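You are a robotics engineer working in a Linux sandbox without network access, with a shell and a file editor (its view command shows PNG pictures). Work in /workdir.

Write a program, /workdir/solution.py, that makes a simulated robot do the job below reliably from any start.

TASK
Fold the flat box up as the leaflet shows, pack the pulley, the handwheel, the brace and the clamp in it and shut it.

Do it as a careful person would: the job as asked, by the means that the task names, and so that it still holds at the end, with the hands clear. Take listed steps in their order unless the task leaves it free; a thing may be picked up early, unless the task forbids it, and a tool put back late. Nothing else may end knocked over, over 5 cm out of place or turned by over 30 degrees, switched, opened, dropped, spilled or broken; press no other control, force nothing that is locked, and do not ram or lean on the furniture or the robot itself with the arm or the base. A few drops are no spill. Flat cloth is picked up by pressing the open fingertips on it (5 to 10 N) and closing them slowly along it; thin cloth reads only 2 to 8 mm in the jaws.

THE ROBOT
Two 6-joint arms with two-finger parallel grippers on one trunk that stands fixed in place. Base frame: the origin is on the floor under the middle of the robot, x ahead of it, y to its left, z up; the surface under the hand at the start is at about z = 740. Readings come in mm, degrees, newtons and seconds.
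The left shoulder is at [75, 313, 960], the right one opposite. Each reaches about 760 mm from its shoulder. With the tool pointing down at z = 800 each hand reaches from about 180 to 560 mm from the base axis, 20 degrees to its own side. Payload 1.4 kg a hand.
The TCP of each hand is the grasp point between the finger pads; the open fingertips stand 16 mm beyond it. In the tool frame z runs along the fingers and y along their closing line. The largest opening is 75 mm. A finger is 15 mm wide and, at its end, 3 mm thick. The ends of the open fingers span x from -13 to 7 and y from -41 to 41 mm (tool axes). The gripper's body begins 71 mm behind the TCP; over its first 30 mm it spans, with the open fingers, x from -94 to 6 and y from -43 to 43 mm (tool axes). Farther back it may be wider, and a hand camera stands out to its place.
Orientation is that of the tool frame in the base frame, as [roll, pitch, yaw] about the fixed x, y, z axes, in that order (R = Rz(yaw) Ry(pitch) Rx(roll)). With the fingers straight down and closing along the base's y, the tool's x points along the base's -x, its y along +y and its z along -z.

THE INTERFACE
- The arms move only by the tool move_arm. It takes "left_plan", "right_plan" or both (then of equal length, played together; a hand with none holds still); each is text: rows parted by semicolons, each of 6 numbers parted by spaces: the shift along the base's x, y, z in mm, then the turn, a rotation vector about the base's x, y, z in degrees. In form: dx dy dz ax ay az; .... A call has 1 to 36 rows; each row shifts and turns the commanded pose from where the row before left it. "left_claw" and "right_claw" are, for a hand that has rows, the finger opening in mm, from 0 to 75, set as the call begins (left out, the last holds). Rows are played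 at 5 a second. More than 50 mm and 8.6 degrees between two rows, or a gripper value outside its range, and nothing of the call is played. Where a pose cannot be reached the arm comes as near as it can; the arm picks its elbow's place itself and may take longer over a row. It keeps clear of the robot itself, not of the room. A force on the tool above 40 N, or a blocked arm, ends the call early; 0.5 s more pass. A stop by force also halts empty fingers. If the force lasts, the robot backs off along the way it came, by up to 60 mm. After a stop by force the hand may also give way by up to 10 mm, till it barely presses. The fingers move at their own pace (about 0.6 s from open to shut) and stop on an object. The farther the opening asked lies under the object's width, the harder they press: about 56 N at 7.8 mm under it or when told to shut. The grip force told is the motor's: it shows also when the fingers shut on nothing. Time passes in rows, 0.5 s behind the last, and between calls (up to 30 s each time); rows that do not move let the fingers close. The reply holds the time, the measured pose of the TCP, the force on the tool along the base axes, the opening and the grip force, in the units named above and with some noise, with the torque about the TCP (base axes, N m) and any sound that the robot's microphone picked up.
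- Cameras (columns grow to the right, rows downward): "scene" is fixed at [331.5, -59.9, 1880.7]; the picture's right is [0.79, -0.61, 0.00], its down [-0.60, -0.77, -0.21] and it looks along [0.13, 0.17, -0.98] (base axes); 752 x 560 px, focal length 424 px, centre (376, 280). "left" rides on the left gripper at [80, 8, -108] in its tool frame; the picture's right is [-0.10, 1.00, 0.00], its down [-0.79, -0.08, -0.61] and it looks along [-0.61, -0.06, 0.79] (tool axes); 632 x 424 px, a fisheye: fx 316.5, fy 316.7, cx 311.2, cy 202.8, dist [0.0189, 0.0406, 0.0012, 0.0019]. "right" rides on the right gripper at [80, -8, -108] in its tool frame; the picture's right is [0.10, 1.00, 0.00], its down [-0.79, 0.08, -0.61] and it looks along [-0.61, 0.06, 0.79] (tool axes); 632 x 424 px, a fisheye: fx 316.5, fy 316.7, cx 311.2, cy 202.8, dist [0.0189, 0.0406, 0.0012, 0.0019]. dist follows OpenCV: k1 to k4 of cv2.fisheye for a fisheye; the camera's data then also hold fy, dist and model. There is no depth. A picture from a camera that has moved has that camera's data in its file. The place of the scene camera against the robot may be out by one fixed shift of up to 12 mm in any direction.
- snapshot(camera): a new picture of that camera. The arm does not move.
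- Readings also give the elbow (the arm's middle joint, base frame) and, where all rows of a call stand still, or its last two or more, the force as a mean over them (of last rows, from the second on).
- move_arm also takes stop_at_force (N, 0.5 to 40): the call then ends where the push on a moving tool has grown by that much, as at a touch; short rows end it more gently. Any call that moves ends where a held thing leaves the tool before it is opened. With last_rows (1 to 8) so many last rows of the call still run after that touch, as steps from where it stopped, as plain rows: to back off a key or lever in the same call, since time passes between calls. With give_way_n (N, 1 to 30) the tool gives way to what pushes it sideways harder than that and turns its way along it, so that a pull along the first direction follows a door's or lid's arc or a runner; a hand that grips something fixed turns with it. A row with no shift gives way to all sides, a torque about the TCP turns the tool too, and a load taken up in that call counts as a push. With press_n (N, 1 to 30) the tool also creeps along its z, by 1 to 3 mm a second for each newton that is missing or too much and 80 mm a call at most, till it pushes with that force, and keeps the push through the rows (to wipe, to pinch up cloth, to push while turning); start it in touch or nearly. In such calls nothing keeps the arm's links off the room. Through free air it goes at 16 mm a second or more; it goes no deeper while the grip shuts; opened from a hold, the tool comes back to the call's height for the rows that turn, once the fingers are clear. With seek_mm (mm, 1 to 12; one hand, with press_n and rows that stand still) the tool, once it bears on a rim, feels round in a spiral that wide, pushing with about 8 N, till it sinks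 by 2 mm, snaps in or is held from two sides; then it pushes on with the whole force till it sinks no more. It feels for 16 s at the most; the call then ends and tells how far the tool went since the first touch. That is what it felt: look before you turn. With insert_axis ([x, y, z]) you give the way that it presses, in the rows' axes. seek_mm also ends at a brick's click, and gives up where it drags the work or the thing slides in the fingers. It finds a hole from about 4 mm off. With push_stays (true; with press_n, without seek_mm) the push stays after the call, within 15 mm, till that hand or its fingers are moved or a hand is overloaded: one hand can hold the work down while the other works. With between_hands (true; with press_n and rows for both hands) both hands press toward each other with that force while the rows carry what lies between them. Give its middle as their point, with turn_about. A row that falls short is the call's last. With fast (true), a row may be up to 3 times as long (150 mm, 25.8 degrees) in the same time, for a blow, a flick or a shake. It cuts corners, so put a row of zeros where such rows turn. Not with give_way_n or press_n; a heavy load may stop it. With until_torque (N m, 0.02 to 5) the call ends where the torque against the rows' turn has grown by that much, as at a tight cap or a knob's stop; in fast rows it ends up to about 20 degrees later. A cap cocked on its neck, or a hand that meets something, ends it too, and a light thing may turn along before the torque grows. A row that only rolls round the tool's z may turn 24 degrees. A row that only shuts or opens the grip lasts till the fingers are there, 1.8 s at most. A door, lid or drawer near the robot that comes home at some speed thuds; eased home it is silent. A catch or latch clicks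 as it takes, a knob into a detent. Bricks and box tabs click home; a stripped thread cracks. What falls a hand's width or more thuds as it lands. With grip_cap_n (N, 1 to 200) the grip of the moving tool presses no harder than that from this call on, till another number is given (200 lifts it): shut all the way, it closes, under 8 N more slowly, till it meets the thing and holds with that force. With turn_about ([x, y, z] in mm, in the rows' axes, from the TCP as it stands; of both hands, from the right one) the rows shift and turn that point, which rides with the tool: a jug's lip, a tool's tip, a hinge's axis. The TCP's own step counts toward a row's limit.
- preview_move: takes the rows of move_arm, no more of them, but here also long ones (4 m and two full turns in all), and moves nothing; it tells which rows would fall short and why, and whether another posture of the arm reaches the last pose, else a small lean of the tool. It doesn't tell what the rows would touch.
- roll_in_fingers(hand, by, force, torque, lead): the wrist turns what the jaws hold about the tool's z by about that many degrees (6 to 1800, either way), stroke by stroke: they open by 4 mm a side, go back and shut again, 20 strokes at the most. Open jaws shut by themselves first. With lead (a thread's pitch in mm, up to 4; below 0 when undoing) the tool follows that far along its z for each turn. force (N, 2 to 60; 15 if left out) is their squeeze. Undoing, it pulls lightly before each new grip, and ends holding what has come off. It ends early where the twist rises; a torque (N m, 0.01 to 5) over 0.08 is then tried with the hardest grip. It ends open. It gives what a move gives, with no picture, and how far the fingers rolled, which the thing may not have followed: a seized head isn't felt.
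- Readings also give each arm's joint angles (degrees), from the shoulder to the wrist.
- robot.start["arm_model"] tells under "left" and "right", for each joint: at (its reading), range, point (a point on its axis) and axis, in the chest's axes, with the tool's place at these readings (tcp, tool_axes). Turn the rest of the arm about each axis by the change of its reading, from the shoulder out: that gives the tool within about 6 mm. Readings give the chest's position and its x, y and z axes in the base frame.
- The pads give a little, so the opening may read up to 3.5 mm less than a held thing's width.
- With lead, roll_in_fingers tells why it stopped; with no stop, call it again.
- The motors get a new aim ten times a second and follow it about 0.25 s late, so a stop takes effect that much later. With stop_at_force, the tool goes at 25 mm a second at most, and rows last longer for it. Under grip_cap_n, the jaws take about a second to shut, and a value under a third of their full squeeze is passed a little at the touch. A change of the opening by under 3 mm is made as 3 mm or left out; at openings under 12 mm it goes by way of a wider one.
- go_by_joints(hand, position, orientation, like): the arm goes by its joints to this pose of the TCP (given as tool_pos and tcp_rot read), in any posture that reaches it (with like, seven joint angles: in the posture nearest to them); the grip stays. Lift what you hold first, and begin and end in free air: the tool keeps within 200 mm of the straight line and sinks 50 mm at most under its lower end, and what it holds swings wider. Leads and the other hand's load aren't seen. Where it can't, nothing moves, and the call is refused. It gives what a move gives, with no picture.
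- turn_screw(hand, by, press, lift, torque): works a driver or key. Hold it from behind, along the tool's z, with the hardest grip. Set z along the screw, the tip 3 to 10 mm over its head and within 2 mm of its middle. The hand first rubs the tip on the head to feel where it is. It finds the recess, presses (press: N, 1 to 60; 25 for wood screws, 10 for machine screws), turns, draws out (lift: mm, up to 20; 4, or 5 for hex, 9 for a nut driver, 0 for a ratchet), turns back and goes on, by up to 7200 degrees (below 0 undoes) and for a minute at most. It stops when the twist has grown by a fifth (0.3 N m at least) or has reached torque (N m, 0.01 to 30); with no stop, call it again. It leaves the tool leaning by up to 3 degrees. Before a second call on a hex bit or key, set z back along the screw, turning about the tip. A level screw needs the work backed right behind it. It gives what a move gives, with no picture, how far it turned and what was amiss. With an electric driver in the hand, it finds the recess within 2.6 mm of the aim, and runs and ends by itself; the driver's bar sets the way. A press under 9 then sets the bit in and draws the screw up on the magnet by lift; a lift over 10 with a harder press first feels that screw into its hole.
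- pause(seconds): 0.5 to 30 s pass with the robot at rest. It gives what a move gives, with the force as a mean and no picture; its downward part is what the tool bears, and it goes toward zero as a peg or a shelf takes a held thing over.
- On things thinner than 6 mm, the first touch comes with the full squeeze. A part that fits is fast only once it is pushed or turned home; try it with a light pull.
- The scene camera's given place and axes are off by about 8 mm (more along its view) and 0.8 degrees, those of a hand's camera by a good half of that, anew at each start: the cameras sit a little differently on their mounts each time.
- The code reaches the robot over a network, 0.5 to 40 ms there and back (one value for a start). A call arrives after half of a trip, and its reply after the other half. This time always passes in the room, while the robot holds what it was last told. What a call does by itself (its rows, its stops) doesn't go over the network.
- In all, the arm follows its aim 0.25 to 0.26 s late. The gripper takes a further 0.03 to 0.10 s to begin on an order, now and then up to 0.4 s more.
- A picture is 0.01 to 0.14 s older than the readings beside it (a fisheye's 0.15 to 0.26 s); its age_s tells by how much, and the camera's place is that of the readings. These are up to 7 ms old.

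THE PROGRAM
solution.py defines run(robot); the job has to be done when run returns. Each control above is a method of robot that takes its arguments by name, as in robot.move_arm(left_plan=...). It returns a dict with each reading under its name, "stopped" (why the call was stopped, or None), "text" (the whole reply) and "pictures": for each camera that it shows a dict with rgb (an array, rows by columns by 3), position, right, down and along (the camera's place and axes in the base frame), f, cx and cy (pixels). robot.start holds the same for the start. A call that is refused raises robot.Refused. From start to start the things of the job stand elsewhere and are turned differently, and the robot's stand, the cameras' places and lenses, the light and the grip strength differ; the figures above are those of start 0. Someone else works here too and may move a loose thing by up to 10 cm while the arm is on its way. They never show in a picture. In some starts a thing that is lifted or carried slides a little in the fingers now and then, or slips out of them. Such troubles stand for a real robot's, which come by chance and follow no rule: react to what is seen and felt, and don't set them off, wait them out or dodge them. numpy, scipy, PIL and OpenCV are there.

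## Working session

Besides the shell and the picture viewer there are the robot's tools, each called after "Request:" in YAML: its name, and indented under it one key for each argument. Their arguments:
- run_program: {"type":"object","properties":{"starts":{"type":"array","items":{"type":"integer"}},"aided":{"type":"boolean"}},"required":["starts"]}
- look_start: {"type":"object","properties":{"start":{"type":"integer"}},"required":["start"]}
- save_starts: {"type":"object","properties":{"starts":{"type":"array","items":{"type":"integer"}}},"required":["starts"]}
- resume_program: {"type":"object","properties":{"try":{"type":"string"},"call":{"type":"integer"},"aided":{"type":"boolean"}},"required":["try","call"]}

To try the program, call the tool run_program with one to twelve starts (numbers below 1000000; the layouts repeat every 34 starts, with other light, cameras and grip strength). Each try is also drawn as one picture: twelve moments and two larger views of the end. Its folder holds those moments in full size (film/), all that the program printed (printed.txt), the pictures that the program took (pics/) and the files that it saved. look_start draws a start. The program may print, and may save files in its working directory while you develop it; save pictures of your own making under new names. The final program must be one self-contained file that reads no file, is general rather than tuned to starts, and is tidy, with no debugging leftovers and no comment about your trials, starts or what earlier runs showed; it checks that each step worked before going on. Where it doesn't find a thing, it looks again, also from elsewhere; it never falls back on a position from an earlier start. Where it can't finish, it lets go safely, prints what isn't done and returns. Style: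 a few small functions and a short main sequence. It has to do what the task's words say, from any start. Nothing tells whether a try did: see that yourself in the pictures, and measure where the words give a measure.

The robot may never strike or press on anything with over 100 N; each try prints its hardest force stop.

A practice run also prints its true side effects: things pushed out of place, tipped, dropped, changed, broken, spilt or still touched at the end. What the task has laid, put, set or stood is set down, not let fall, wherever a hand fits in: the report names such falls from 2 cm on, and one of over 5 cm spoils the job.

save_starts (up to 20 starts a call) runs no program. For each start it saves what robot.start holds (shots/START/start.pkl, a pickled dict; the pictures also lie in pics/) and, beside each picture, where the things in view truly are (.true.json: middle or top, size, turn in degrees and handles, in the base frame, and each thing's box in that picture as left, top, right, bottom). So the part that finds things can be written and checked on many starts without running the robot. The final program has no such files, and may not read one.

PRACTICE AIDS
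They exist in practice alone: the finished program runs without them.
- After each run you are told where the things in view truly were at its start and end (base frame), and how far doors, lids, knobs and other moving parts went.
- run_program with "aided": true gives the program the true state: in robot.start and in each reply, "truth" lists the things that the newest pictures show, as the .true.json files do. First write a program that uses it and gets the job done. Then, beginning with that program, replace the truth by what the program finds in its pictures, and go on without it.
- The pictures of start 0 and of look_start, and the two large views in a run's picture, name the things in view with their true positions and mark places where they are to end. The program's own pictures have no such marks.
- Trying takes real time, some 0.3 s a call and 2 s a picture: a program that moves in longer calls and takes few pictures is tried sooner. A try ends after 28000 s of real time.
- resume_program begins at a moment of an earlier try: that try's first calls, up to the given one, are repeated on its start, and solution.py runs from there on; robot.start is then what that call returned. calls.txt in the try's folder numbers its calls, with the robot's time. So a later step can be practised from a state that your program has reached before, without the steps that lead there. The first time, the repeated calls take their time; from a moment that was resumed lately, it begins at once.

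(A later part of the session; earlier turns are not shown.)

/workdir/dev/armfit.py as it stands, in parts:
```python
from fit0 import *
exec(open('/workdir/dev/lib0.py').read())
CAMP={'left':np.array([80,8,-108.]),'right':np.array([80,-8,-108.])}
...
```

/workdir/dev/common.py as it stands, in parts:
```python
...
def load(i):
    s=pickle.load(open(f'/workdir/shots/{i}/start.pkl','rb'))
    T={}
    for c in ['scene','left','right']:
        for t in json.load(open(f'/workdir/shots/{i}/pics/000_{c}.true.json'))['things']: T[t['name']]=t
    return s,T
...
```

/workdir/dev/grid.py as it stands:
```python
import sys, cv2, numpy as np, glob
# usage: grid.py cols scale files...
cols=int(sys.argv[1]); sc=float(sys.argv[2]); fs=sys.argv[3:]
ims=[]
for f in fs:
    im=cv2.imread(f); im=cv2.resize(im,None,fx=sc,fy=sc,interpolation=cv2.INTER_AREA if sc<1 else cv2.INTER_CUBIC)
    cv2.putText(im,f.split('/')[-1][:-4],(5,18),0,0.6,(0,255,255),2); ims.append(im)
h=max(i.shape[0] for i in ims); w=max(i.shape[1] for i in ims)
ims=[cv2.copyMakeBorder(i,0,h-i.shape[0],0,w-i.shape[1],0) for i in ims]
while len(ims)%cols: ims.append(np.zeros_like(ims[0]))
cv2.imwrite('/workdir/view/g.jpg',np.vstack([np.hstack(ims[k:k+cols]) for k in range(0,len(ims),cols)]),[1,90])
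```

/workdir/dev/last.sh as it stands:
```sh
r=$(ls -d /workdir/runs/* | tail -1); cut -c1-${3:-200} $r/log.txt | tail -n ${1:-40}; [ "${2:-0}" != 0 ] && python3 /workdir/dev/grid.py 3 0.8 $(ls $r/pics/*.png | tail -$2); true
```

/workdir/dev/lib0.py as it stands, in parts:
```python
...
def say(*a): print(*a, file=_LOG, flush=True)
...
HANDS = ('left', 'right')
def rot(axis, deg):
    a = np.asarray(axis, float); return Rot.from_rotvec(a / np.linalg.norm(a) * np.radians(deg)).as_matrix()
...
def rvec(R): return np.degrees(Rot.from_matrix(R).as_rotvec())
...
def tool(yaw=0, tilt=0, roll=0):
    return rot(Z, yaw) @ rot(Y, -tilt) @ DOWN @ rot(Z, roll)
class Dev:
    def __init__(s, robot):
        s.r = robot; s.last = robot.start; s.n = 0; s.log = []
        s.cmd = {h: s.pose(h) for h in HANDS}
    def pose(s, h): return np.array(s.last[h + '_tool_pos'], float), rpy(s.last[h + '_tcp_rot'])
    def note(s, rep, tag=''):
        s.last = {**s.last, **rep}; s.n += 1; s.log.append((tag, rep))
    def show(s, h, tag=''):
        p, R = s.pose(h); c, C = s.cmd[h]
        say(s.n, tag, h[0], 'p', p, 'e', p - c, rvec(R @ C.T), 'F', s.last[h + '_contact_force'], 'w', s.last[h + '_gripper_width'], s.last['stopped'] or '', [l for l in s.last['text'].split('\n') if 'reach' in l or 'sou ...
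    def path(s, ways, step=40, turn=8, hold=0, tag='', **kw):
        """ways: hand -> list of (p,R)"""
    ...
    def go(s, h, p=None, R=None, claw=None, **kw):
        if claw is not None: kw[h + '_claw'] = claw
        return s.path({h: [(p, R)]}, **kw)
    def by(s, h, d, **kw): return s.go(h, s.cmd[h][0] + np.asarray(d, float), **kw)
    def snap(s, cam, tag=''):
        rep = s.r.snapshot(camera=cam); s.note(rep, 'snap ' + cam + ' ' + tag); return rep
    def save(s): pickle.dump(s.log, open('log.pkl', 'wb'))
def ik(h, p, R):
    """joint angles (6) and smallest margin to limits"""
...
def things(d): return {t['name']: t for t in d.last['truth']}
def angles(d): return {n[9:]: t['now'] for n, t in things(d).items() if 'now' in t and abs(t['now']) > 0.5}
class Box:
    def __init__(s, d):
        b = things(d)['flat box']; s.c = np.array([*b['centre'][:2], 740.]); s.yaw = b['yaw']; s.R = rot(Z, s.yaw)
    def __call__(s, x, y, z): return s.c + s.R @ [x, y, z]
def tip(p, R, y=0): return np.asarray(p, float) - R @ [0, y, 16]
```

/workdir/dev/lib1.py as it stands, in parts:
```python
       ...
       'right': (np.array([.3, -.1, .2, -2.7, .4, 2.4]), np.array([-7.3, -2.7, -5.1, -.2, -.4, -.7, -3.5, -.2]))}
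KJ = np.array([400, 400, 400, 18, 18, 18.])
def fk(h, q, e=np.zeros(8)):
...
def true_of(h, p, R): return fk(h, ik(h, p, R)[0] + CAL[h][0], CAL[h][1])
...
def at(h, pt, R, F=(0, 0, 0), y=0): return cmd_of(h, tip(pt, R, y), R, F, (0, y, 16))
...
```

```bash
cd /workdir; sh dev/last.sh 80 4 260 | sed 's/ p \[[^]]*\]//; s/\] \[[^]]*\] F/] F/'
```

```text
22  r e [ 13.7  18.9 -25.4] F [-4.9, -0.7, -0.2] w 70.2   {'lid flap': 28.0}
24  r e [1.4 0.8 0.7] F [6.0, -4.2, -1.2] w 34.2   {'lid flap': 28.0}
25  l e [-1.   0.3  1.3] F [-6.3, 8.0, 1.6] w 60.1   {'lid flap': 28.0}
26  l e [ 1.7 -2.   5.2] F [-3.9, 5.1, 3.7] w 60.1   {'lid flap': 28.0}
27  l e [ 28.7 -35.6  40.9] F [0.3, -1.7, 15.1] w 60.1   {'lid flap': 28.0}
[485. -30. 740.]
28  r e [ 0.9 -0.1  0.6] F [3.3, -3.1, -1.8] w 0.0   {'lid flap': 28.0}
29 top90 r e [  0.5 -12.   -9.7] F [2.7, -5.4, -3.8] w 0.0   {'lid flap': 82.4}
[485. -29. 740.]
31 free r e [ 1.9 -0.1  0.4] F [-2.2, 1.8, 0.2] w 0.0   {'lid flap': 40.0}
32 top120 r e [-1.1 -7.6 -2. ] F [2.2, -4.6, 0.5] w 0.0   {'lid flap': 118.3}
[485. -29. 740.]
34 free r e [1.6 0.6 0.5] F [-2.6, 1.9, 0.6] w 0.0   {'lid flap': 59.7}
35 top150 r e [-2.4 -2.1  3. ] F [-3.5, -1.3, 3.1] w 0.0   {'lid flap': 148.5}
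[485. -29. 740.]
37 free r e [1.9 0.9 1. ] F [-2.3, 2.2, 1.3] w 0.0   {'lid flap': 76.8}
38 top180 r e [-0.6  5.   3.8] F [-2.5, 0.4, 5.4] w 0.0   {'lid flap': 172.0}
[485. -29. 740.]
40 free r e [2.1 1.1 0.9] F [-2.4, 2.2, 1.2] w 0.0   {'lid flap': 89.7}
{'lid flap': 89.7}
```

```bash
cd /workdir; sed -i 's/KJ = np.array(\[400, 400, 400, 18, 18, 18.\])/KJ = np.array([400, 400, 400, 18, 18, 18.]) \/ 1.2/' dev/lib1.py; python3 - <<'E'
s=open('dev/lib0.py').read()
a=s.index('class Box:'); b=s.index('def tip(')
s=s[:a]+'''class Box:
    def __init__(s, d):
        T = things(d); b = T['flat box']; s.c = np.array([*b['centre'][:2], 740.]); s.yaw = b['yaw']
        M = {'right side': (96.5, 0), 'left side': (-96.5, 0), 'front wall': (0, -84), 'back wall': (0, 84)}
        P = [(complex(*v), complex(*T['flat box ' + n]['pivot'][:2])) for n, v in M.items() if 'flat box ' + n in T] + [(0, complex(*s.c[:2]))]
        if len(P) > 3:
            P = np.array(P); m = P.mean(0); e = np.sum((P[:, 1] - m[1]) * np.conj(P[:, 0] - m[0])); e /= abs(e); c = m[1] - e * m[0]
            s.yaw = np.degrees(np.angle(e)); s.c = np.array([c.real, c.imag, 740.])
        s.R = rot(Z, s.yaw)
    def __call__(s, x, y, z): return s.c + s.R @ [x, y, z]
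'''+s[b:]
s=s.replace("def note(s, rep, tag=''):\n        s.last = {**s.last, **rep}; s.n += 1; s.log.append((tag, rep))","def note(s, rep, tag=''):\n        s.last = {**s.last, **rep}; s.n += 1; s.log.append((tag, {k: v for k, v in rep.items() if k != 'pictures'}, s.n, dict(s.cmd)))\n    def resume(s, run, n):\n        L = pickle.load(open('/workdir/runs/%s/log.pkl' % run, 'rb')); s.n = n\n        for e in L:\n            if e[2] <= n: s.cmd = dict(e[3]); s.last = {**s.last, **e[1]}; s.log.append(e)")
s=s.replace("s.cmd = {h: s.pose(h) for h in HANDS}","s.cmd = {h: s.pose(h) for h in HANDS} if 'left_tool_pos' in s.last else {}")
s=s.replace("say(s.n, tag, h[0], 'p', p, 'e', p - c, rvec(R @ C.T), 'F', s.last[h + '_contact_force'], 'w', s.last[h + '_gripper_width'],","say(s.n, tag, h[0], 'e', (p - c).round().astype(int), 'F', np.round(s.last[h + '_contact_force']).astype(int), 'w', s.last[h + '_gripper_width'], 'g', s.last[h + '_grip_force'],")
s=s.replace("if 'now' in t and abs(t['now']) > 0.5}","if 'now' in t and abs(t['now']) > 1.5}")
open('dev/lib0.py','w').write(s)
E
cat > dev/e6.py <<'E'
def run(robot):
    d = Dev(robot); d.n = 31
    d.by('left', [-30, 60, 150], hold=1); d.by('right', [0, -10, 70], hold=1); d.cmd = {h: d.pose(h) for h in HANDS}
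    d.go('left', [250, 480, 1000], tool(20))
    d.snap('scene'); B = Box(d); say(B.c, B.yaw)
    u = B.R[:, 1]; v = np.cross(Z, u)
    R0 = tool(B.yaw - 180); s = -np.sign(R0[:, 1] @ u)
    def g(P, a, w, F=(0, 0, 0), claw=None, **k):
        d.go('right', *at('right', P, rot(v, -a) @ R0, F, y=s * w / 2), claw=claw, **k); p, Q = true_of('right', *d.pose('right')); ww = d.last['right_gripper_width']
        C = Box(d); say('    A', (B.R.T @ (p + Q @ [0, s * ww / 2, 16] - C.c))[1:], 'B', (B.R.T @ (p + Q @ [0, -s * ww / 2, 16] - C.c))[1:], C.c[:2])
    A = B(0, 252, 1.5); P = -27 * Z
    g(A + 70 * Z, 0, 75, claw=75); g(A + 8 * Z, 0, 75); g(A, 0, 75, step=4)
    g(A, 0, 75, P, step=4, hold=1)
    for a in (8, 3, -2):
        g(A, a, 72, P, claw=75, hold=2)
        for c in (8, 14, 19):
            g(A, a, 66, P, claw=50, grip_cap_n=c, hold=5)
    d.save()
E
cat dev/lib0.py dev/lib1.py dev/e6.py > solution.py
```

```text
(no output)
```

Request:
resume_program:
  try: "019_start5"
  call: 31
  aided: true

```text
start 5: the program ran to its end; ended at 81 s after 20 calls; force stops 0; side effects: flatbox lid is still touched; flatbox flap is still touched; picture: runs/020_start5/film.png
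truly, at the start (base frame, mm): flat box middle [483.0, -30.0, 741.0], turned 174.0 degrees; pulley middle [395.0, 237.0, 753.0], turned 27.0 degrees; flat box inside top [483.0, -31.0, 743.0], turned 174.0 degrees; handwheel middle [465.0, 272.0, 753.0], turned 37.0 degrees; brace middle [360.0, 306.0, 753.0], turned 19.0 degrees; clamp middle [429.0, 342.0, 753.0], turned 52.0 degrees; order tray middle [412.0, 289.0, 745.0], turned 27.0 degrees; flat box right side middle [363.0, -16.0, 741.0], turned to 0.0 degrees (shut 90.0, open 0.0); flat box right back ear middle [351.0, -123.0, 741.0], turned to 0.0 degrees (shut 90.0, open 0.0); flat box right front ear middle [375.0, 93.0, 741.0], turned to -0.0 degrees (shut 90.0, open 0.0); flat box right lid wing middle [349.0, -230.0, 741.0], turned to 0.0 degrees (shut 90.0, open 0.0); flat box inner wall middle [501.0, 132.0, 741.0], turned to 0.0 degrees (shut 90.0, open 0.0); flat box back wall middle [471.0, -137.0, 741.0], turned to -0.0 degrees (shut 90.0, open 0.0); flat box wall top middle [498.0, 105.0, 741.0], turned to -0.0 degrees (shut 90.0, open 0.0); flat box front wall middle [495.0, 78.0, 741.0], turned to -0.0 degrees (shut 90.0, open 0.0); flat box lid middle [459.0, -240.0, 741.0], turned to 0.0 degrees (shut 90.0, open 0.0)
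truly, at the end (base frame, mm): flat box middle [474.0, -8.0, 741.0], turned 173.0 degrees; pulley middle [395.0, 237.0, 753.0], turned 27.0 degrees; flat box inside top [474.0, -9.0, 743.0], turned 173.0 degrees; handwheel middle [465.0, 272.0, 753.0], turned 37.0 degrees; brace middle [360.0, 306.0, 753.0], turned 19.0 degrees; clamp middle [429.0, 342.0, 753.0], turned 52.0 degrees; flat box lid flap middle [435.0, -310.0, 754.0], turned to 40.0 degrees (shut 90.0, open 0.0); flat box lid middle [447.0, -217.0, 741.0], turned to -0.0 degrees (shut 90.0, open 0.0); flat box left lid wing middle [557.0, -234.0, 742.0], turned to 0.3 degrees (shut 90.0, open 0.0); flat box right lid wing middle [337.0, -206.0, 742.0], turned to 0.3 degrees (shut 90.0, open 0.0); flat box back wall middle [461.0, -115.0, 741.0], turned to -0.0 degrees (shut 90.0, open 0.0); flat box left back ear middle [580.0, -130.0, 742.0], turned to 0.0 degrees (shut 90.0, open 0.0); flat box right back ear middle [341.0, -99.0, 742.0], turned to 0.0 degrees (shut 90.0, open 0.0); flat box left side middle [594.0, -23.0, 742.0], turned to 0.0 degrees (shut 90.0, open 0.0); flat box right side middle [355.0, 8.0, 742.0], turned to 0.0 degrees (shut 90.0, open 0.0); folded teal t-shirt middle [470.0, -637.0, 750.0], turned -91.0 degrees
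truly, parts that move: flat box right side turns from 90 (shut) to 0 (open) degrees: 0 at the start, 0 to 0 on the way, 0 at the end; flat box right back ear turns from 90 (shut) to 0 (open) degrees: 0 at the start, 0 to 0 on the way, 0 at the end; flat box right front ear turns from 90 (shut) to 0 (open) degrees: -0 at the start, -0 to -0 on the way, 0 at the end; flat box right lid wing turns from 90 (shut) to 0 (open) degrees: 0 at the start, 0 to 0.3 on the way, 0.3 at the end; flat box inner wall turns from 90 (shut) to 0 (open) degrees: 0 at the start, 0 to 0 on the way, 0 at the end; flat box back wall turns from 90 (shut) to 0 (open) degrees: -0 at the start, -0.1 to -0 on the way, -0 at the end; flat box wall top turns from 90 (shut) to 0 (open) degrees: -0 at the start, -0 to -0 on the way, -0 at the end; flat box front wall turns from 90 (shut) to 0 (open) degrees: -0 at the start, -0 to -0 on the way, 0 at the end
```

```bash
cd /workdir; sh dev/last.sh 28 0 260 | paste - -
```

```text
38  r e [-1  1  1] F [-2  0  0] w 74.9 g 0.0   {'lid flap': 39.6}	    A [250.6   2.4] B [325.5   2.5] [474.   -9.4]
39  r e [-12  11  14] F [ 0  0 24] w 74.9 g 0.1   {'lid flap': 39.6}	    A [253.6  -2.5] B [328.5  -1.3] [474.   -9.4]
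40  r e [-14   2  15] F [-1 -3 24] w 74.5 g 0.0   {'lid flap': 39.6}	    A [252.3  -2.2] B [326.    8.6] [474.   -9.4]
41  r e [-14   0  16] F [ 0  0 24] w 70.6 g 8.8   {'lid flap': 41.5}	    A [253.1  -2.1] B [322.8   9. ] [474.   -9.4]
42  r e [-14   0  16] F [ 0 -1 24] w 70.6 g 9.4   {'lid flap': 41.5}	    A [253.2  -2.1] B [322.9   9. ] [474.   -9.4]
43  r e [-14  -6  15] F [ 3 -1 24] w 52.6 g 9.0   {'lid flap': 43.7}	    A [270.3  -1.7] B [321.8   8.6] [474.4  -7.4]
44  r e [-14  -6  17] F [-2 -4 27] w 74.2 g 0.0   {'lid flap': 40.0}	    A [270.   -2.7] B [343.4   7.9] [474.4  -7.4]
45  r e [-13  -1  15] F [-1 -1 25] w 50.8 g 3.9   {'lid flap': 44.3}	    A [271.   -2.2] B [321.5   3.4] [474.4  -7.7]
46  r e [-13  -1  15] F [-2 -2 25] w 50.8 g 3.1   {'lid flap': 44.3}	    A [270.9  -2.2] B [321.4   3.4] [474.4  -7.7]
47  r e [-13  -1  15] F [-1 -2 25] w 50.8 g 3.5   {'lid flap': 44.3}	    A [270.9  -2.2] B [321.4   3.4] [474.4  -7.7]
48  r e [-13  -3  17] F [ 0 -5 28] w 74.2 g 0.0   {'lid flap': 40.0}	    A [270.3  -3. ] B [344.3   1.2] [474.  -8.]
49  r e [-12   4  15] F [ 0 -3 26] w 50.8 g 0.2   {'lid flap': 40.0}	    A [271.4  -2.5] B [322.2  -1.5] [474.4  -7.7]
50  r e [-12   4  15] F [ 0 -3 26] w 50.8 g 0.0   {'lid flap': 40.0}	    A [271.4  -2.5] B [322.2  -1.5] [474.4  -7.7]
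51  r e [-12   4  15] F [ 1 -2 27] w 50.8 g 0.0   {'lid flap': 40.0}	    A [271.4  -2.5] B [322.2  -1.5] [474.4  -7.7]
```

```bash
cd /workdir; cat > dev/prim.py <<'E'
def crease(d, B, H, u, L, name, h='right', lean=0):
    """H hinge point on table (base), u outward unit"""
    v = np.cross(Z, u); yaw = np.degrees(np.arctan2(u[1], u[0]))
    R0 = max((rot(u, lean) @ tool(yaw + k) for k in (90, -90)), key=lambda R: min(118 - abs(ik(h, tip(H, rot(v, -a) @ R), rot(v, -a) @ R)[0][5]) for a in (-10, 45)))
    s = np.sign(R0[:, 1] @ u)
    def P(x, z): return H + x * u + (z - 1.5) * Z
    def pose(x, z, phi, y, fx=0, fz=0): return at(h, P(x, z), rot(v, -phi) @ R0, fx * u + fz * Z, y=s * y)
    def go(poses, claw=None, tag='', **k):
        if claw is not None: k[h + '_claw'] = claw
        d.path({h: poses}, tag=name + ' ' + tag, **k)
        p, Q = true_of(h, *d.pose(h)); w = d.last[h + '_gripper_width']; C = Box(d); Hn = C.c + C.R @ B.R.T @ (H - B.c)
        f = lambda y: np.array([(p + Q @ [0, s * y, 16] - Hn) @ u, (p + Q @ [0, s * y, 16] - Hn)[2] + 1.5])
        say('     A', f(-w / 2), 'B', f(w / 2), 'moved', round((Hn - H) @ u))
    a = L + 5 - 75; F = 26
    go([pose(a, 70, -3.5, -37.5), pose(a, 10, -3.5, -37.5)], 75, 'hover')
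    go([pose(a, 3, -3.5, -37.5)] + [pose(a, 3, -3.5, -37.5, 0, -F * k / 3) for k in (1, 2, 3)], tag='pin', step=6, hold=1)
    for top, w0 in ((15, 69), (23, 68)):
        go([pose(a, 3, -3.5, -w0 / 2, 0, -F)], w0 - 14, 'pinch', grip_cap_n=9, hold=5)
        go([pose(a, 3, phi, -(w0 - (phi + 3.5) ** 2 / 130) / 2, -1, -F) for phi in np.linspace(-3.5, top, 6)[1:]], tag='lift', turn=3, hold=1)
        go([pose(a, 3, top, -37.5, 0, -F)], 75, 'open', hold=1)
        go([pose(a, 3, phi, -37.5, 0, -F) for phi in (8, -3)], tag='back', turn=5)
    go([pose(a, 3, -3, -37.5), pose(a, 9, -3, -37.5)], tag='unpin', step=8)
    ex = L * np.cos(np.radians(25))
    go([pose(ex + 4, 3.5, -10, 24)], 48, 'straddle', hold=2)
    go([pose(ex - 10, 7.5, -10, 0)], 0, 'close', grip_cap_n=20, hold=5)
    r = L - 13
    def arc(th, r, off=0): e = np.radians(th); return r * np.cos(e) + off * np.sin(e), 1.5 + r * np.sin(e) - off * np.cos(e)
    go([pose(ex - 14, 14, -10, 0), pose(*arc(80, r), -10, 0)], tag='rise', step=3, hold=3)
    go([pose(*arc(th, r), th - 90, 0, 0, -3) for th in range(85, 136, 10)], 0, 'turn', grip_cap_n=200, turn=5, hold=1)
    go([pose(*arc(135, r), 45, 0, -4, -10)], tag='load', step=5)
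    go([pose(*arc(137, r, 1.5), 42, 12, -4, -11)], 24, 'open', hold=1)
    go([pose(*arc(th, r, 1.5), phi, 12, fx, fz) for th, phi, fx, fz in ((145, 30, -4, -12), (155, 18, -3, -13), (167, 8, -2, -15), (178, 2, 0, -20))], tag='flat', step=6, turn=5, hold=2)
    d.snap(h)
    go([pose(*arc(th, r, 1.5), 2, 12, fx, fz) for th, fx, fz in ((160, -2, -12), (140, -3, -7), (120, -2, -3), (100, 0, 0), (80, 0, 0))], tag='release', step=10)
    go([pose(6, 80, 0, 0)], tag='up', hold=1)
E
cat > dev/e7.py <<'E'
def run(robot):
    d = Dev(robot)
    d.path({'left': [([250, 480, 1000], tool(20))], 'right': [([300, -300, 900], tool(0))]})
    d.snap('scene'); B = Box(d)
    crease(d, B, B(0, 290, 0), B.R[:, 1], 39.2, 'flap')
    d.snap('scene'); B = Box(d)
    crease(d, B, B(93.5, 225, 0), B.R[:, 0], 38.3, 'wing')
    d.save()
E
cat dev/lib0.py dev/lib1.py dev/prim.py dev/e7.py > solution.py
```

```text
(no output)
```

Request:
run_program:
  starts: [5]
  aided: true

```text
start 5: the program ran to its end; ended at 77 s after 45 calls; force stops 0; side effects: none; picture: runs/021_start5/film.png
truly, at the start (base frame, mm): flat box middle [483.0, -30.0, 741.0], turned 174.0 degrees; pulley middle [395.0, 237.0, 753.0], turned 27.0 degrees; flat box inside top [483.0, -31.0, 743.0], turned 174.0 degrees; handwheel middle [465.0, 272.0, 753.0], turned 37.0 degrees; brace middle [360.0, 306.0, 753.0], turned 19.0 degrees; clamp middle [429.0, 342.0, 753.0], turned 52.0 degrees; order tray middle [412.0, 289.0, 745.0], turned 27.0 degrees; flat box right side middle [363.0, -16.0, 741.0], turned to 0.0 degrees (shut 90.0, open 0.0); flat box right back ear middle [351.0, -123.0, 741.0], turned to 0.0 degrees (shut 90.0, open 0.0); flat box right front ear middle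 [375.0, 93.0, 741.0], turned to -0.0 degrees (shut 90.0, open 0.0); flat box right lid wing middle [349.0, -230.0, 741.0], turned to 0.0 degrees (shut 90.0, open 0.0); flat box inner wall middle [501.0, 132.0, 741.0], turned to 0.0 degrees (shut 90.0, open 0.0); flat box back wall middle [471.0, -137.0, 741.0], turned to -0.0 degrees (shut 90.0, open 0.0); flat box wall top middle [498.0, 105.0, 741.0], turned to -0.0 degrees (shut 90.0, open 0.0); flat box front wall middle [495.0, 78.0, 741.0], turned to -0.0 degrees (shut 90.0, open 0.0); flat box lid middle [459.0, -240.0, 741.0], turned to 0.0 degrees (shut 90.0, open 0.0)
truly, at the end (base frame, mm): flat box middle [501.0, 4.0, 742.0], turned 177.0 degrees; pulley middle [395.0, 239.0, 753.0], turned 27.0 degrees; flat box inside top [501.0, 2.0, 743.0], turned 177.0 degrees; handwheel middle [465.0, 274.0, 753.0], turned 37.0 degrees; brace middle [360.0, 308.0, 753.0], turned 19.0 degrees; clamp middle [429.0, 344.0, 753.0], turned 52.0 degrees; flat box right lid wing middle [381.0, -205.0, 747.0], turned to 16.8 degrees (shut 90.0, open 0.0); flat box right back ear middle [375.0, -98.0, 742.0], turned to 0.0 degrees (shut 90.0, open 0.0); flat box lid middle [491.0, -207.0, 741.0], turned to 0.0 degrees (shut 90.0, open 0.0); flat box lid flap middle [486.0, -305.0, 747.0], turned to 16.7 degrees (shut 90.0, open 0.0); flat box back wall middle [496.0, -104.0, 742.0], turned to -0.0 degrees (shut 90.0, open 0.0); flat box right side middle [380.0, 10.0, 742.0], turned to 0.0 degrees (shut 90.0, open 0.0); flat box left lid wing middle [601.0, -216.0, 742.0], turned to 0.5 degrees (shut 90.0, open 0.0); flat box left back ear middle [616.0, -109.0, 742.0], turned to 0.1 degrees (shut 90.0, open 0.0); flat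 box right front ear middle [386.0, 120.0, 742.0], turned to 0.1 degrees (shut 90.0, open 0.0); flat box left side middle [621.0, -2.0, 742.0], turned to 0.1 degrees (shut 90.0, open 0.0)
truly, parts that move: flat box right side turns from 90 (shut) to 0 (open) degrees: 0 at the start, 0 to 0 on the way, 0 at the end; flat box right back ear turns from 90 (shut) to 0 (open) degrees: 0 at the start, 0 to 0 on the way, 0 at the end; flat box right front ear turns from 90 (shut) to 0 (open) degrees: -0 at the start, -0 to 0.1 on the way, 0.1 at the end; flat box right lid wing turns from 90 (shut) to 0 (open) degrees: 0 at the start, 0 to 43.3 on the way, 16.8 at the end; flat box inner wall turns from 90 (shut) to 0 (open) degrees: 0 at the start, 0 to 0 on the way, 0 at the end; flat box back wall turns from 90 (shut) to 0 (open) degrees: -0 at the start, -0.4 to -0 on the way, -0 at the end; flat box wall top turns from 90 (shut) to 0 (open) degrees: -0 at the start, -0 to -0 on the way, -0 at the end; flat box front wall turns from 90 (shut) to 0 (open) degrees: -0 at the start, -0 to -0 on the way, 0 at the end
```

```bash
cd /workdir; sh dev/last.sh 84 0 200 | tail -n +3 | paste - - | sed 's/  */ /g'
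```

```text
3 flap hover r e [ 0 0 -1] F [-4 1 2] w 74.9 g 0.1 {}	 A [-30.2 9. ] B [44.6 4.8] moved 0
4 flap pin r e [-12 13 16] F [-2 5 24] w 74.5 g 0.1 {}	 A [-27.6 -1.1] B [46.9 -2.9] moved 0
5 flap pinch r e [-12 10 15] F [ 1 3 24] w 70.6 g 8.4 {}	 A [-28.1 -1. ] B [42.4 -2.7] moved 2
6 flap lift r e [-16 -8 17] F [-2 -2 25] w 66.2 g 10.1 {'lid flap': 30.2}	 A [-30.5 -0.3] B [33.3 17.3] moved 2
7 flap open r e [-16 -5 17] F [ 0 0 24] w 74.5 g 0.0 {'lid flap': 9.0}	 A [-29.1 -0.2] B [42.5 20.5] moved 2
8 flap back r e [-12 10 15] F [ 2 0 24] w 74.9 g 0.1 {'lid flap': 9.0}	 A [-27.7 -0.9] B [47.2 -2.5] moved 2
9 flap pinch r e [-12 8 15] F [-2 -1 24] w 69.8 g 5.8 {'lid flap': 9.0}	 A [-27.6 -1.2] B [42.1 -2.9] moved 3
10 flap lift r e [-18 -18 22] F [-4 -2 21] w 57.6 g 6.2 {'lid flap': 53.6}	 A [-27.3 0.1] B [25.3 23.6] moved 3
11 flap open r e [-18 -16 22] F [ 1 -1 21] w 74.2 g 0.1 {'lid flap': 22.7}	 A [-26.6 0.4] B [40.5 32.1] moved 3
12 flap back r e [-12 7 16] F [ 0 -2 24] w 74.9 g 0.0 {'lid flap': 22.7}	 A [-24.8 -1. ] B [50. -1.6] moved 3
13 flap unpin r e [-2 -2 -2] F [ 0 -1 -1] w 74.9 g 0.1 {'lid flap': 22.7}	 A [-30.8 7. ] B [44.1 3.9] moved 2
14 flap straddle r e [-1 -1 0] F [-5 1 1] w 56.9 g 0.0 {'lid flap': 22.7}	 A [-12.7 12.6] B [43.4 2.9] moved 2
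15 flap close r e [ 0 -1 1] F [ 5 -1 -3] w 29.9 g 0.1 {'lid flap': 22.7}	 A [ 9.6 10.8] B [39. 5.7] moved 2
16 flap rise r e [-1 0 -1] F [ 1 0 -1] w 0.4 g 0.1 {'lid flap': 22.6}	 A [23.1 26.7] B [23.5 26.6] moved -18
17 flap turn r e [-1 0 1] F [-5 0 1] w 0.4 g 0.0 {'lid flap': 22.6}	 A [-4.7 15.1] B [-4.5 15.3] moved -18
18 flap load r e [-5 -8 8] F [-6 -4 6] w 0.0 g 0.1 {'lid flap': 22.6}	 A [-13. 4.1] B [-13. 4.1] moved -19
19 flap open r e [ -7 -22 22] F [ 1 -4 9] w 23.0 g 0.0 {'lid flap': 22.6}	 A [-15.2 2.5] B [ 1.9 17.9] moved -21
20 flap flat r e [-9 -8 12] F [ 2 -2 18] w 24.1 g 1.2 {'lid flap': 6.2}	 A [-13.6 0.3] B [10.5 1.7] moved -32
22 flap release r e [-2 1 0] F [-2 1 0] w 24.1 g 0.0 {'lid flap': 16.6}	 A [15.6 25.8] B [39.7 26.6] moved -34
23 flap up r e [-2 -1 -1] F [0 1 0] w 24.1 g 0.1 {'lid flap': 16.6}	 A [28.9 79.4] B [53. 79.5] moved -34
25 wing hover r e [-2 0 1] F [0 0 2] w 74.9 g 0.1 {'lid flap': 16.6}	 A [-32.1 11.1] B [42.7 6.7] moved 3
26 wing pin r e [14 -8 9] F [ 5 0 24] w 74.5 g 0.0 {'lid flap': 16.6}	 A [-25.3 -0.9] B [49.2 -3.3] moved 3
27 wing pinch r e [12 -9 9] F [ 0 1 24] w 64.1 g 19.3 {'lid flap': 16.6}	 A [-24.9 -1.3] B [39.2 -3.1] moved 5
28 wing lift r e [-20 -13 15] F [-3 -2 19] w 54.0 g 0.0 {'right lid wing': 4.7, 'lid flap': 16.6}	 A [-27. 0.5] B [25.1 14.9] moved 5
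29 wing open r e [-19 -12 16] F [-1 0 20] w 74.2 g 0.1 {'right lid wing': 4.8, 'lid flap': 16.6}	 A [-26.8 -0. ] B [44.3 21.3] moved 5
30 wing back r e [11 -8 10] F [-3 2 27] w 74.5 g 0.0 {'right lid wing': 4.8, 'lid flap': 16.6}	 A [-25.1 -1.2] B [49.4 -1.8] moved 5
31 wing pinch r e [11 -9 10] F [ 0 2 23] w 63.7 g 9.9 {'right lid wing': 5.1, 'lid flap': 16.6}	 A [-24.5 -1.1] B [39.2 -2.8] moved 5
32 wing lift r e [-39 -13 24] F [-5 0 20] w 56.2 g 7.8 {'right lid wing': 43.3, 'lid flap': 16.6}	 A [-24.5 0.5] B [26.6 23.9] moved 5
33 wing open r e [-35 -12 25] F [-1 1 21] w 74.2 g 0.1 {'right lid wing': 16.8, 'lid flap': 16.6}	 A [-24.4 0.6] B [42.6 32.6] moved 5
34 wing back r e [ 7 -9 10] F [-3 0 28] w 74.9 g 0.1 {'right lid wing': 16.8, 'lid flap': 16.6}	 A [-20.9 -1.9] B [54. -1.6] moved 5
35 wing unpin r e [-3 0 -1] F [ 2 1 -2] w 74.9 g 0.1 {'right lid wing': 16.8, 'lid flap': 16.6}	 A [-32.5 7.6] B [42.3 4.2] moved 4
36 wing straddle r e [-3 -1 0] F [-3 -2 1] w 56.9 g 0.0 {'right lid wing': 16.8, 'lid flap': 16.6}	 A [-14.1 12.1] B [42. 2.3] moved 4
37 wing close r e [-2 -1 0] F [-3 0 1] w 32.0 g 0.0 {'right lid wing': 16.8, 'lid flap': 16.6}	 A [ 7.1 10. ] B [38.7 4.5] moved 4
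38 wing rise r e [-2 -1 0] F [-1 0 -1] w 0.0 g 0.1 {'right lid wing': 16.8, 'lid flap': 16.6}	 A [11.1 26.6] B [11.1 26.6] moved -4
39 wing turn r e [-9 -1 5] F [-2 0 0] w 0.0 g 0.1 ['right hand out of reach, approached as far as the arm can: row 11 (row 11: joint 4 at its end (1 is at the shoulder); short by 4.0 mm and 5.0 de	 A [-12.5 16.5] B [-12.5 16.5] moved -4
40 wing load r e [-22 -1 16] F [5 2 6] w 0.0 g 0.0 {'right lid wing': 16.8, 'lid flap': 16.6}	 A [-24.9 2.6] B [-24.9 2.6] moved -6
41 wing open r e [-42 -2 28] F [-7 2 14] w 23.0 g 0.0 {'right lid wing': 16.8, 'lid flap': 16.6}	 A [-26.3 1.5] B [-6.4 13.1] moved -5
42 wing flat r e [-1 -4 9] F [ 2 -1 8] w 23.8 g 0.0 {'right lid wing': 16.8, 'lid flap': 16.7}	 A [-27.8 6. ] B [-4.4 1.4] moved -29
44 wing release r e [-9 -1 4] F [ 3 1 -2] w 24.1 g 0.0 {'right lid wing': 16.8, 'lid flap': 16.7}	 A [15.6 33.2] B [39.5 29.8] moved -27
45 wing up r e [-10 -1 3] F [ 1 0 -1] w 24.1 g 0.0 {'right lid wing': 16.8, 'lid flap': 16.7}	 A [28.8 87.2] B [52.5 82.9] moved -27
```

```bash
cd /workdir; python3 - <<'E'
s=open('dev/prim.py').read()
a=s.index("    a = L + 5 - 75"); b=s.index("    go([pose(*arc(th, r), th - 90")
s=s[:a]+'''    a = L + 5 - 75; F = 26
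    go([pose(a, 70, -3.5, -37.5), pose(a, 10, -3.5, -37.5)], 75, 'hover', grip_cap_n=12)
    go([pose(a, 3, -3.5, -37.5)] + [pose(a, 3, -3.5, -37.5, 0, -F * k / 3) for k in (1, 2, 3)], tag='pin', step=6, hold=1)
    for top, w0 in ((15, 69), (25, 68)):
        go([pose(a, 3, -3.5, -w0 / 2, 0, -F)], w0 - (12 if top < 20 else 22), 'pinch', hold=7)
        go([pose(a, 3, phi, -(w0 - (phi + 3.5) ** 2 / (110 if top < 20 else 70)) / 2, -2, -F) for phi in np.linspace(-3.5, top, 6)[1:]], tag='lift', turn=2.5, hold=1)
        go([pose(a, 3, top, -37.5, 0, -F)], 75, 'open', hold=0)
        if top < 20: go([pose(a, 3, phi, -37.5, 0, -F) for phi in (8, -3)], tag='back', turn=5)
    go([pose(a, 3, 25, -37.5), pose(a, 12, 10, -37.5)], tag='unpin', step=8)
    ex = L * np.cos(np.radians(25))
    go([pose(ex + 8, 30, -10, 22), pose(ex + 6, 3.5, -10, 22)], 44, 'straddle', hold=1, grip_cap_n=200)
    go([pose(ex - 10, 7.5, -10, 0)], 26, 'close', hold=1)
    go([pose(ex - 10, 7.5, -10, 0)], 0, 'close', grip_cap_n=20, hold=6)
    r = L - 12
    def arc(th, r, off=0): e = np.radians(th); return r * np.cos(e) + off * np.sin(e), 1.5 + r * np.sin(e) - off * np.cos(e)
    go([pose(ex - 13, 13, -10, 0)], tag='rise', step=2, hold=2)
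    go([pose(*arc(80, r), -10, 0)], tag='rise', step=2, hold=3)
'''+s[b:]
open('dev/prim.py','w').write(s)
E
cat > dev/e7.py <<'E'
def run(robot):
    d = Dev(robot); d.resume('021_start5', 2); B = Box(d)
    crease(d, B, B(0, 290, 0), B.R[:, 1], 39.2, 'flap')
    d.save()
E
cat dev/lib0.py dev/lib1.py dev/prim.py dev/e7.py > solution.py
```

```text
(no output)
```

Request:
resume_program:
  try: "021_start5"
  call: 2
  aided: true

```text
start 5: the program ran to its end; ended at 44 s after 22 calls; force stops 1, the hardest at 40 N; side effects: none; picture: runs/022_start5/film.png
truly, at the start (base frame, mm): flat box middle [483.0, -30.0, 741.0], turned 174.0 degrees; pulley middle [395.0, 237.0, 753.0], turned 27.0 degrees; flat box inside top [483.0, -31.0, 743.0], turned 174.0 degrees; handwheel middle [465.0, 272.0, 753.0], turned 37.0 degrees; brace middle [360.0, 306.0, 753.0], turned 19.0 degrees; clamp middle [429.0, 342.0, 753.0], turned 52.0 degrees; order tray middle [412.0, 289.0, 745.0], turned 27.0 degrees; flat box right side middle [363.0, -16.0, 741.0], turned to 0.0 degrees (shut 90.0, open 0.0); flat box right back ear middle [351.0, -123.0, 741.0], turned to 0.0 degrees (shut 90.0, open 0.0); flat box right front ear middle [375.0, 93.0, 741.0], turned to -0.0 degrees (shut 90.0, open 0.0); flat box right lid wing middle [349.0, -230.0, 741.0], turned to 0.0 degrees (shut 90.0, open 0.0); flat box inner wall middle [501.0, 132.0, 741.0], turned to 0.0 degrees (shut 90.0, open 0.0); flat box back wall middle [471.0, -137.0, 741.0], turned to -0.0 degrees (shut 90.0, open 0.0); flat box wall top middle [498.0, 105.0, 741.0], turned to -0.0 degrees (shut 90.0, open 0.0); flat box front wall middle [495.0, 78.0, 741.0], turned to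 -0.0 degrees (shut 90.0, open 0.0); flat box lid middle [459.0, -240.0, 741.0], turned to 0.0 degrees (shut 90.0, open 0.0)
truly, at the end (base frame, mm): flat box middle [479.0, -17.0, 741.0], turned 175.0 degrees; pulley middle [395.0, 237.0, 753.0], turned 27.0 degrees; flat box inside top [479.0, -19.0, 743.0], turned 175.0 degrees; handwheel middle [465.0, 272.0, 753.0], turned 37.0 degrees; brace middle [360.0, 306.0, 753.0], turned 19.0 degrees; clamp middle [429.0, 342.0, 753.0], turned 52.0 degrees; flat box lid flap middle [451.0, -307.0, 761.0], turned to 87.9 degrees (shut 90.0, open 0.0); flat box lid middle [459.0, -228.0, 741.0], turned to 0.0 degrees (shut 90.0, open 0.0); flat box left lid wing middle [568.0, -241.0, 742.0], turned to 0.3 degrees (shut 90.0, open 0.0); flat box right lid wing middle [348.0, -220.0, 742.0], turned to 0.4 degrees (shut 90.0, open 0.0); flat box back wall middle [468.0, -125.0, 741.0], turned to -0.0 degrees (shut 90.0, open 0.0); flat box left back ear middle [588.0, -136.0, 742.0], turned to 0.0 degrees (shut 90.0, open 0.0); flat box right back ear middle [349.0, -113.0, 742.0], turned to 0.0 degrees (shut 90.0, open 0.0); folded teal t-shirt middle [470.0, -637.0, 750.0], turned -91.0 degrees; folded teal t-shirt middle [461.0, -641.0, 771.0], turned -89.0 degrees; flat box left side middle [599.0, -29.0, 742.0], turned to 0.0 degrees (shut 90.0, open 0.0)
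truly, parts that move: flat box right side turns from 90 (shut) to 0 (open) degrees: 0 at the start, 0 to 0 on the way, -0 at the end; flat box right back ear turns from 90 (shut) to 0 (open) degrees: 0 at the start, 0 to 0 on the way, 0 at the end; flat box right front ear turns from 90 (shut) to 0 (open) degrees: -0 at the start, -0 to -0 on the way, -0 at the end; flat box right lid wing turns from 90 (shut) to 0 (open) degrees: 0 at the start, 0 to 0.5 on the way, 0.4 at the end; flat box inner wall turns from 90 (shut) to 0 (open) degrees: 0 at the start, 0 to 0 on the way, 0 at the end; flat box back wall turns from 90 (shut) to 0 (open) degrees: -0 at the start, -0.2 to -0 on the way, -0 at the end; flat box wall top turns from 90 (shut) to 0 (open) degrees: -0 at the start, -0 to -0 on the way, -0 at the end; flat box front wall turns from 90 (shut) to 0 (open) degrees: -0 at the start, -0 to -0 on the way, -0 at the end
```

```bash
cd /workdir; sh dev/last.sh 84 0 200 | paste - - | sed 's/  */ /g'
```

```text
3 flap hover r e [ 0 0 -1] F [0 0 1] w 74.9 g 0.1 {}	 A [-30.2 9.4] B [44.6 5.1] moved 0
4 flap pin r e [-13 13 16] F [-1 5 24] w 74.5 g 0.1 {}	 A [-27.2 -0.9] B [47.2 -2.8] moved 0
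5 flap pinch STOP r e [-15 11 19] F [-3 0 3] w 69.1 g 0.1 stopped in row 3 (right hand): the force on the tool passed its limit at 40 N (the readings are from after the stop); the commanded pose i	 A [-27. 2.4] B [42. -0.1] moved 0
6 flap lift r e [-18 -12 19] F [ 1 -2 28] w 70.9 g 0.1 {}	 A [-30. -0.7] B [38.2 18.6] moved 0
7 flap open r e [-16 -6 17] F [ 1 1 29] w 74.2 g 0.0 {}	 A [-26.6 -0.8] B [44.6 19.9] moved 0
8 flap back r e [-13 11 15] F [ 1 1 28] w 74.9 g 0.0 {}	 A [-25.8 -1.5] B [49.1 -3.2] moved 0
9 flap pinch r e [-14 8 15] F [ 0 0 29] w 68.4 g 13.6 {}	 A [-27.2 -1.9] B [41.2 -3.5] moved 3
10 flap lift r e [-21 -26 26] F [-2 -3 25] w 58.3 g 8.5 {'lid flap': 51.1}	 A [-27.3 -0. ] B [24.5 26.6] moved 3
11 flap open r e [-19 -19 23] F [-2 1 24] w 74.2 g 0.0 {'lid flap': 21.4}	 A [-24.6 -0. ] B [41.3 34.1] moved 3
12 flap unpin r e [ 2 -2 -3] F [ 6 1 -2] w 74.9 g 0.1 {'lid flap': 21.4}	 A [-29.2 8.8] B [44.3 22.9] moved 1
13 flap straddle r e [ 1 -2 -2] F [0 0 1] w 43.9 g 0.1 {'lid flap': 21.4}	 A [-0.5 9.1] B [42.8 2. ] moved 1
14 flap close r e [ 1 -1 -3] F [1 1 0] w 25.9 g 0.5 {'lid flap': 20.3}	 A [13.1 7. ] B [38.7 2.8] moved 1
15 flap close r e [ 2 -1 1] F [ 3 -2 6] w 16.6 g 16.5 {'lid flap': 27.6}	 A [16.8 10.2] B [33.1 7.4] moved 1
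16 flap rise r e [ 1 -2 0] F [-1 0 5] w 13.7 g 16.4 {'lid flap': 34.4}	 A [16.8 13.7] B [30.3 11.4] moved 1
17 flap rise r e [2 2 0] F [-2 1 4] w 2.5 g 25.9 {'lid flap': 75.5}	 A [ 7.7 28.4] B [10.1 28. ] moved -7
18 flap turn r e [-1 -6 7] F [7 4 6] w 2.2 g 24.0 {'lid flap': 135.3}	 A [-18.9 21.2] B [-17.3 22.8] moved 2
19 flap load r e [ -8 -20 22] F [-4 -1 11] w 2.5 g 25.0 {'lid flap': 137.7}	 A [-22.1 17.5] B [-20.4 19.3] moved 2
20 flap open r e [ -9 -24 22] F [ 3 -1 11] w 24.1 g 0.0 {'lid flap': 134.9}	 A [-36.9 2.4] B [-19.2 18.8] moved 2
21 flap flat r e [-10 -11 12] F [ 2 1 22] w 24.5 g 0.6 {'lid flap': 172.0}	 A [-42.4 0. ] B [-18. 1.8] moved 0
23 flap release r e [ 1 -2 -3] F [-3 1 1] w 24.5 g 0.1 {'lid flap': 92.0}	 A [-1.2 23.9] B [23.3 25. ] moved -15
24 flap up r e [ 2 -3 -4] F [ 2 0 -1] w 24.5 g 0.1 {'lid flap': 87.9}	 A [ 9.4 76. ] B [33.9 76.2] moved -13
```

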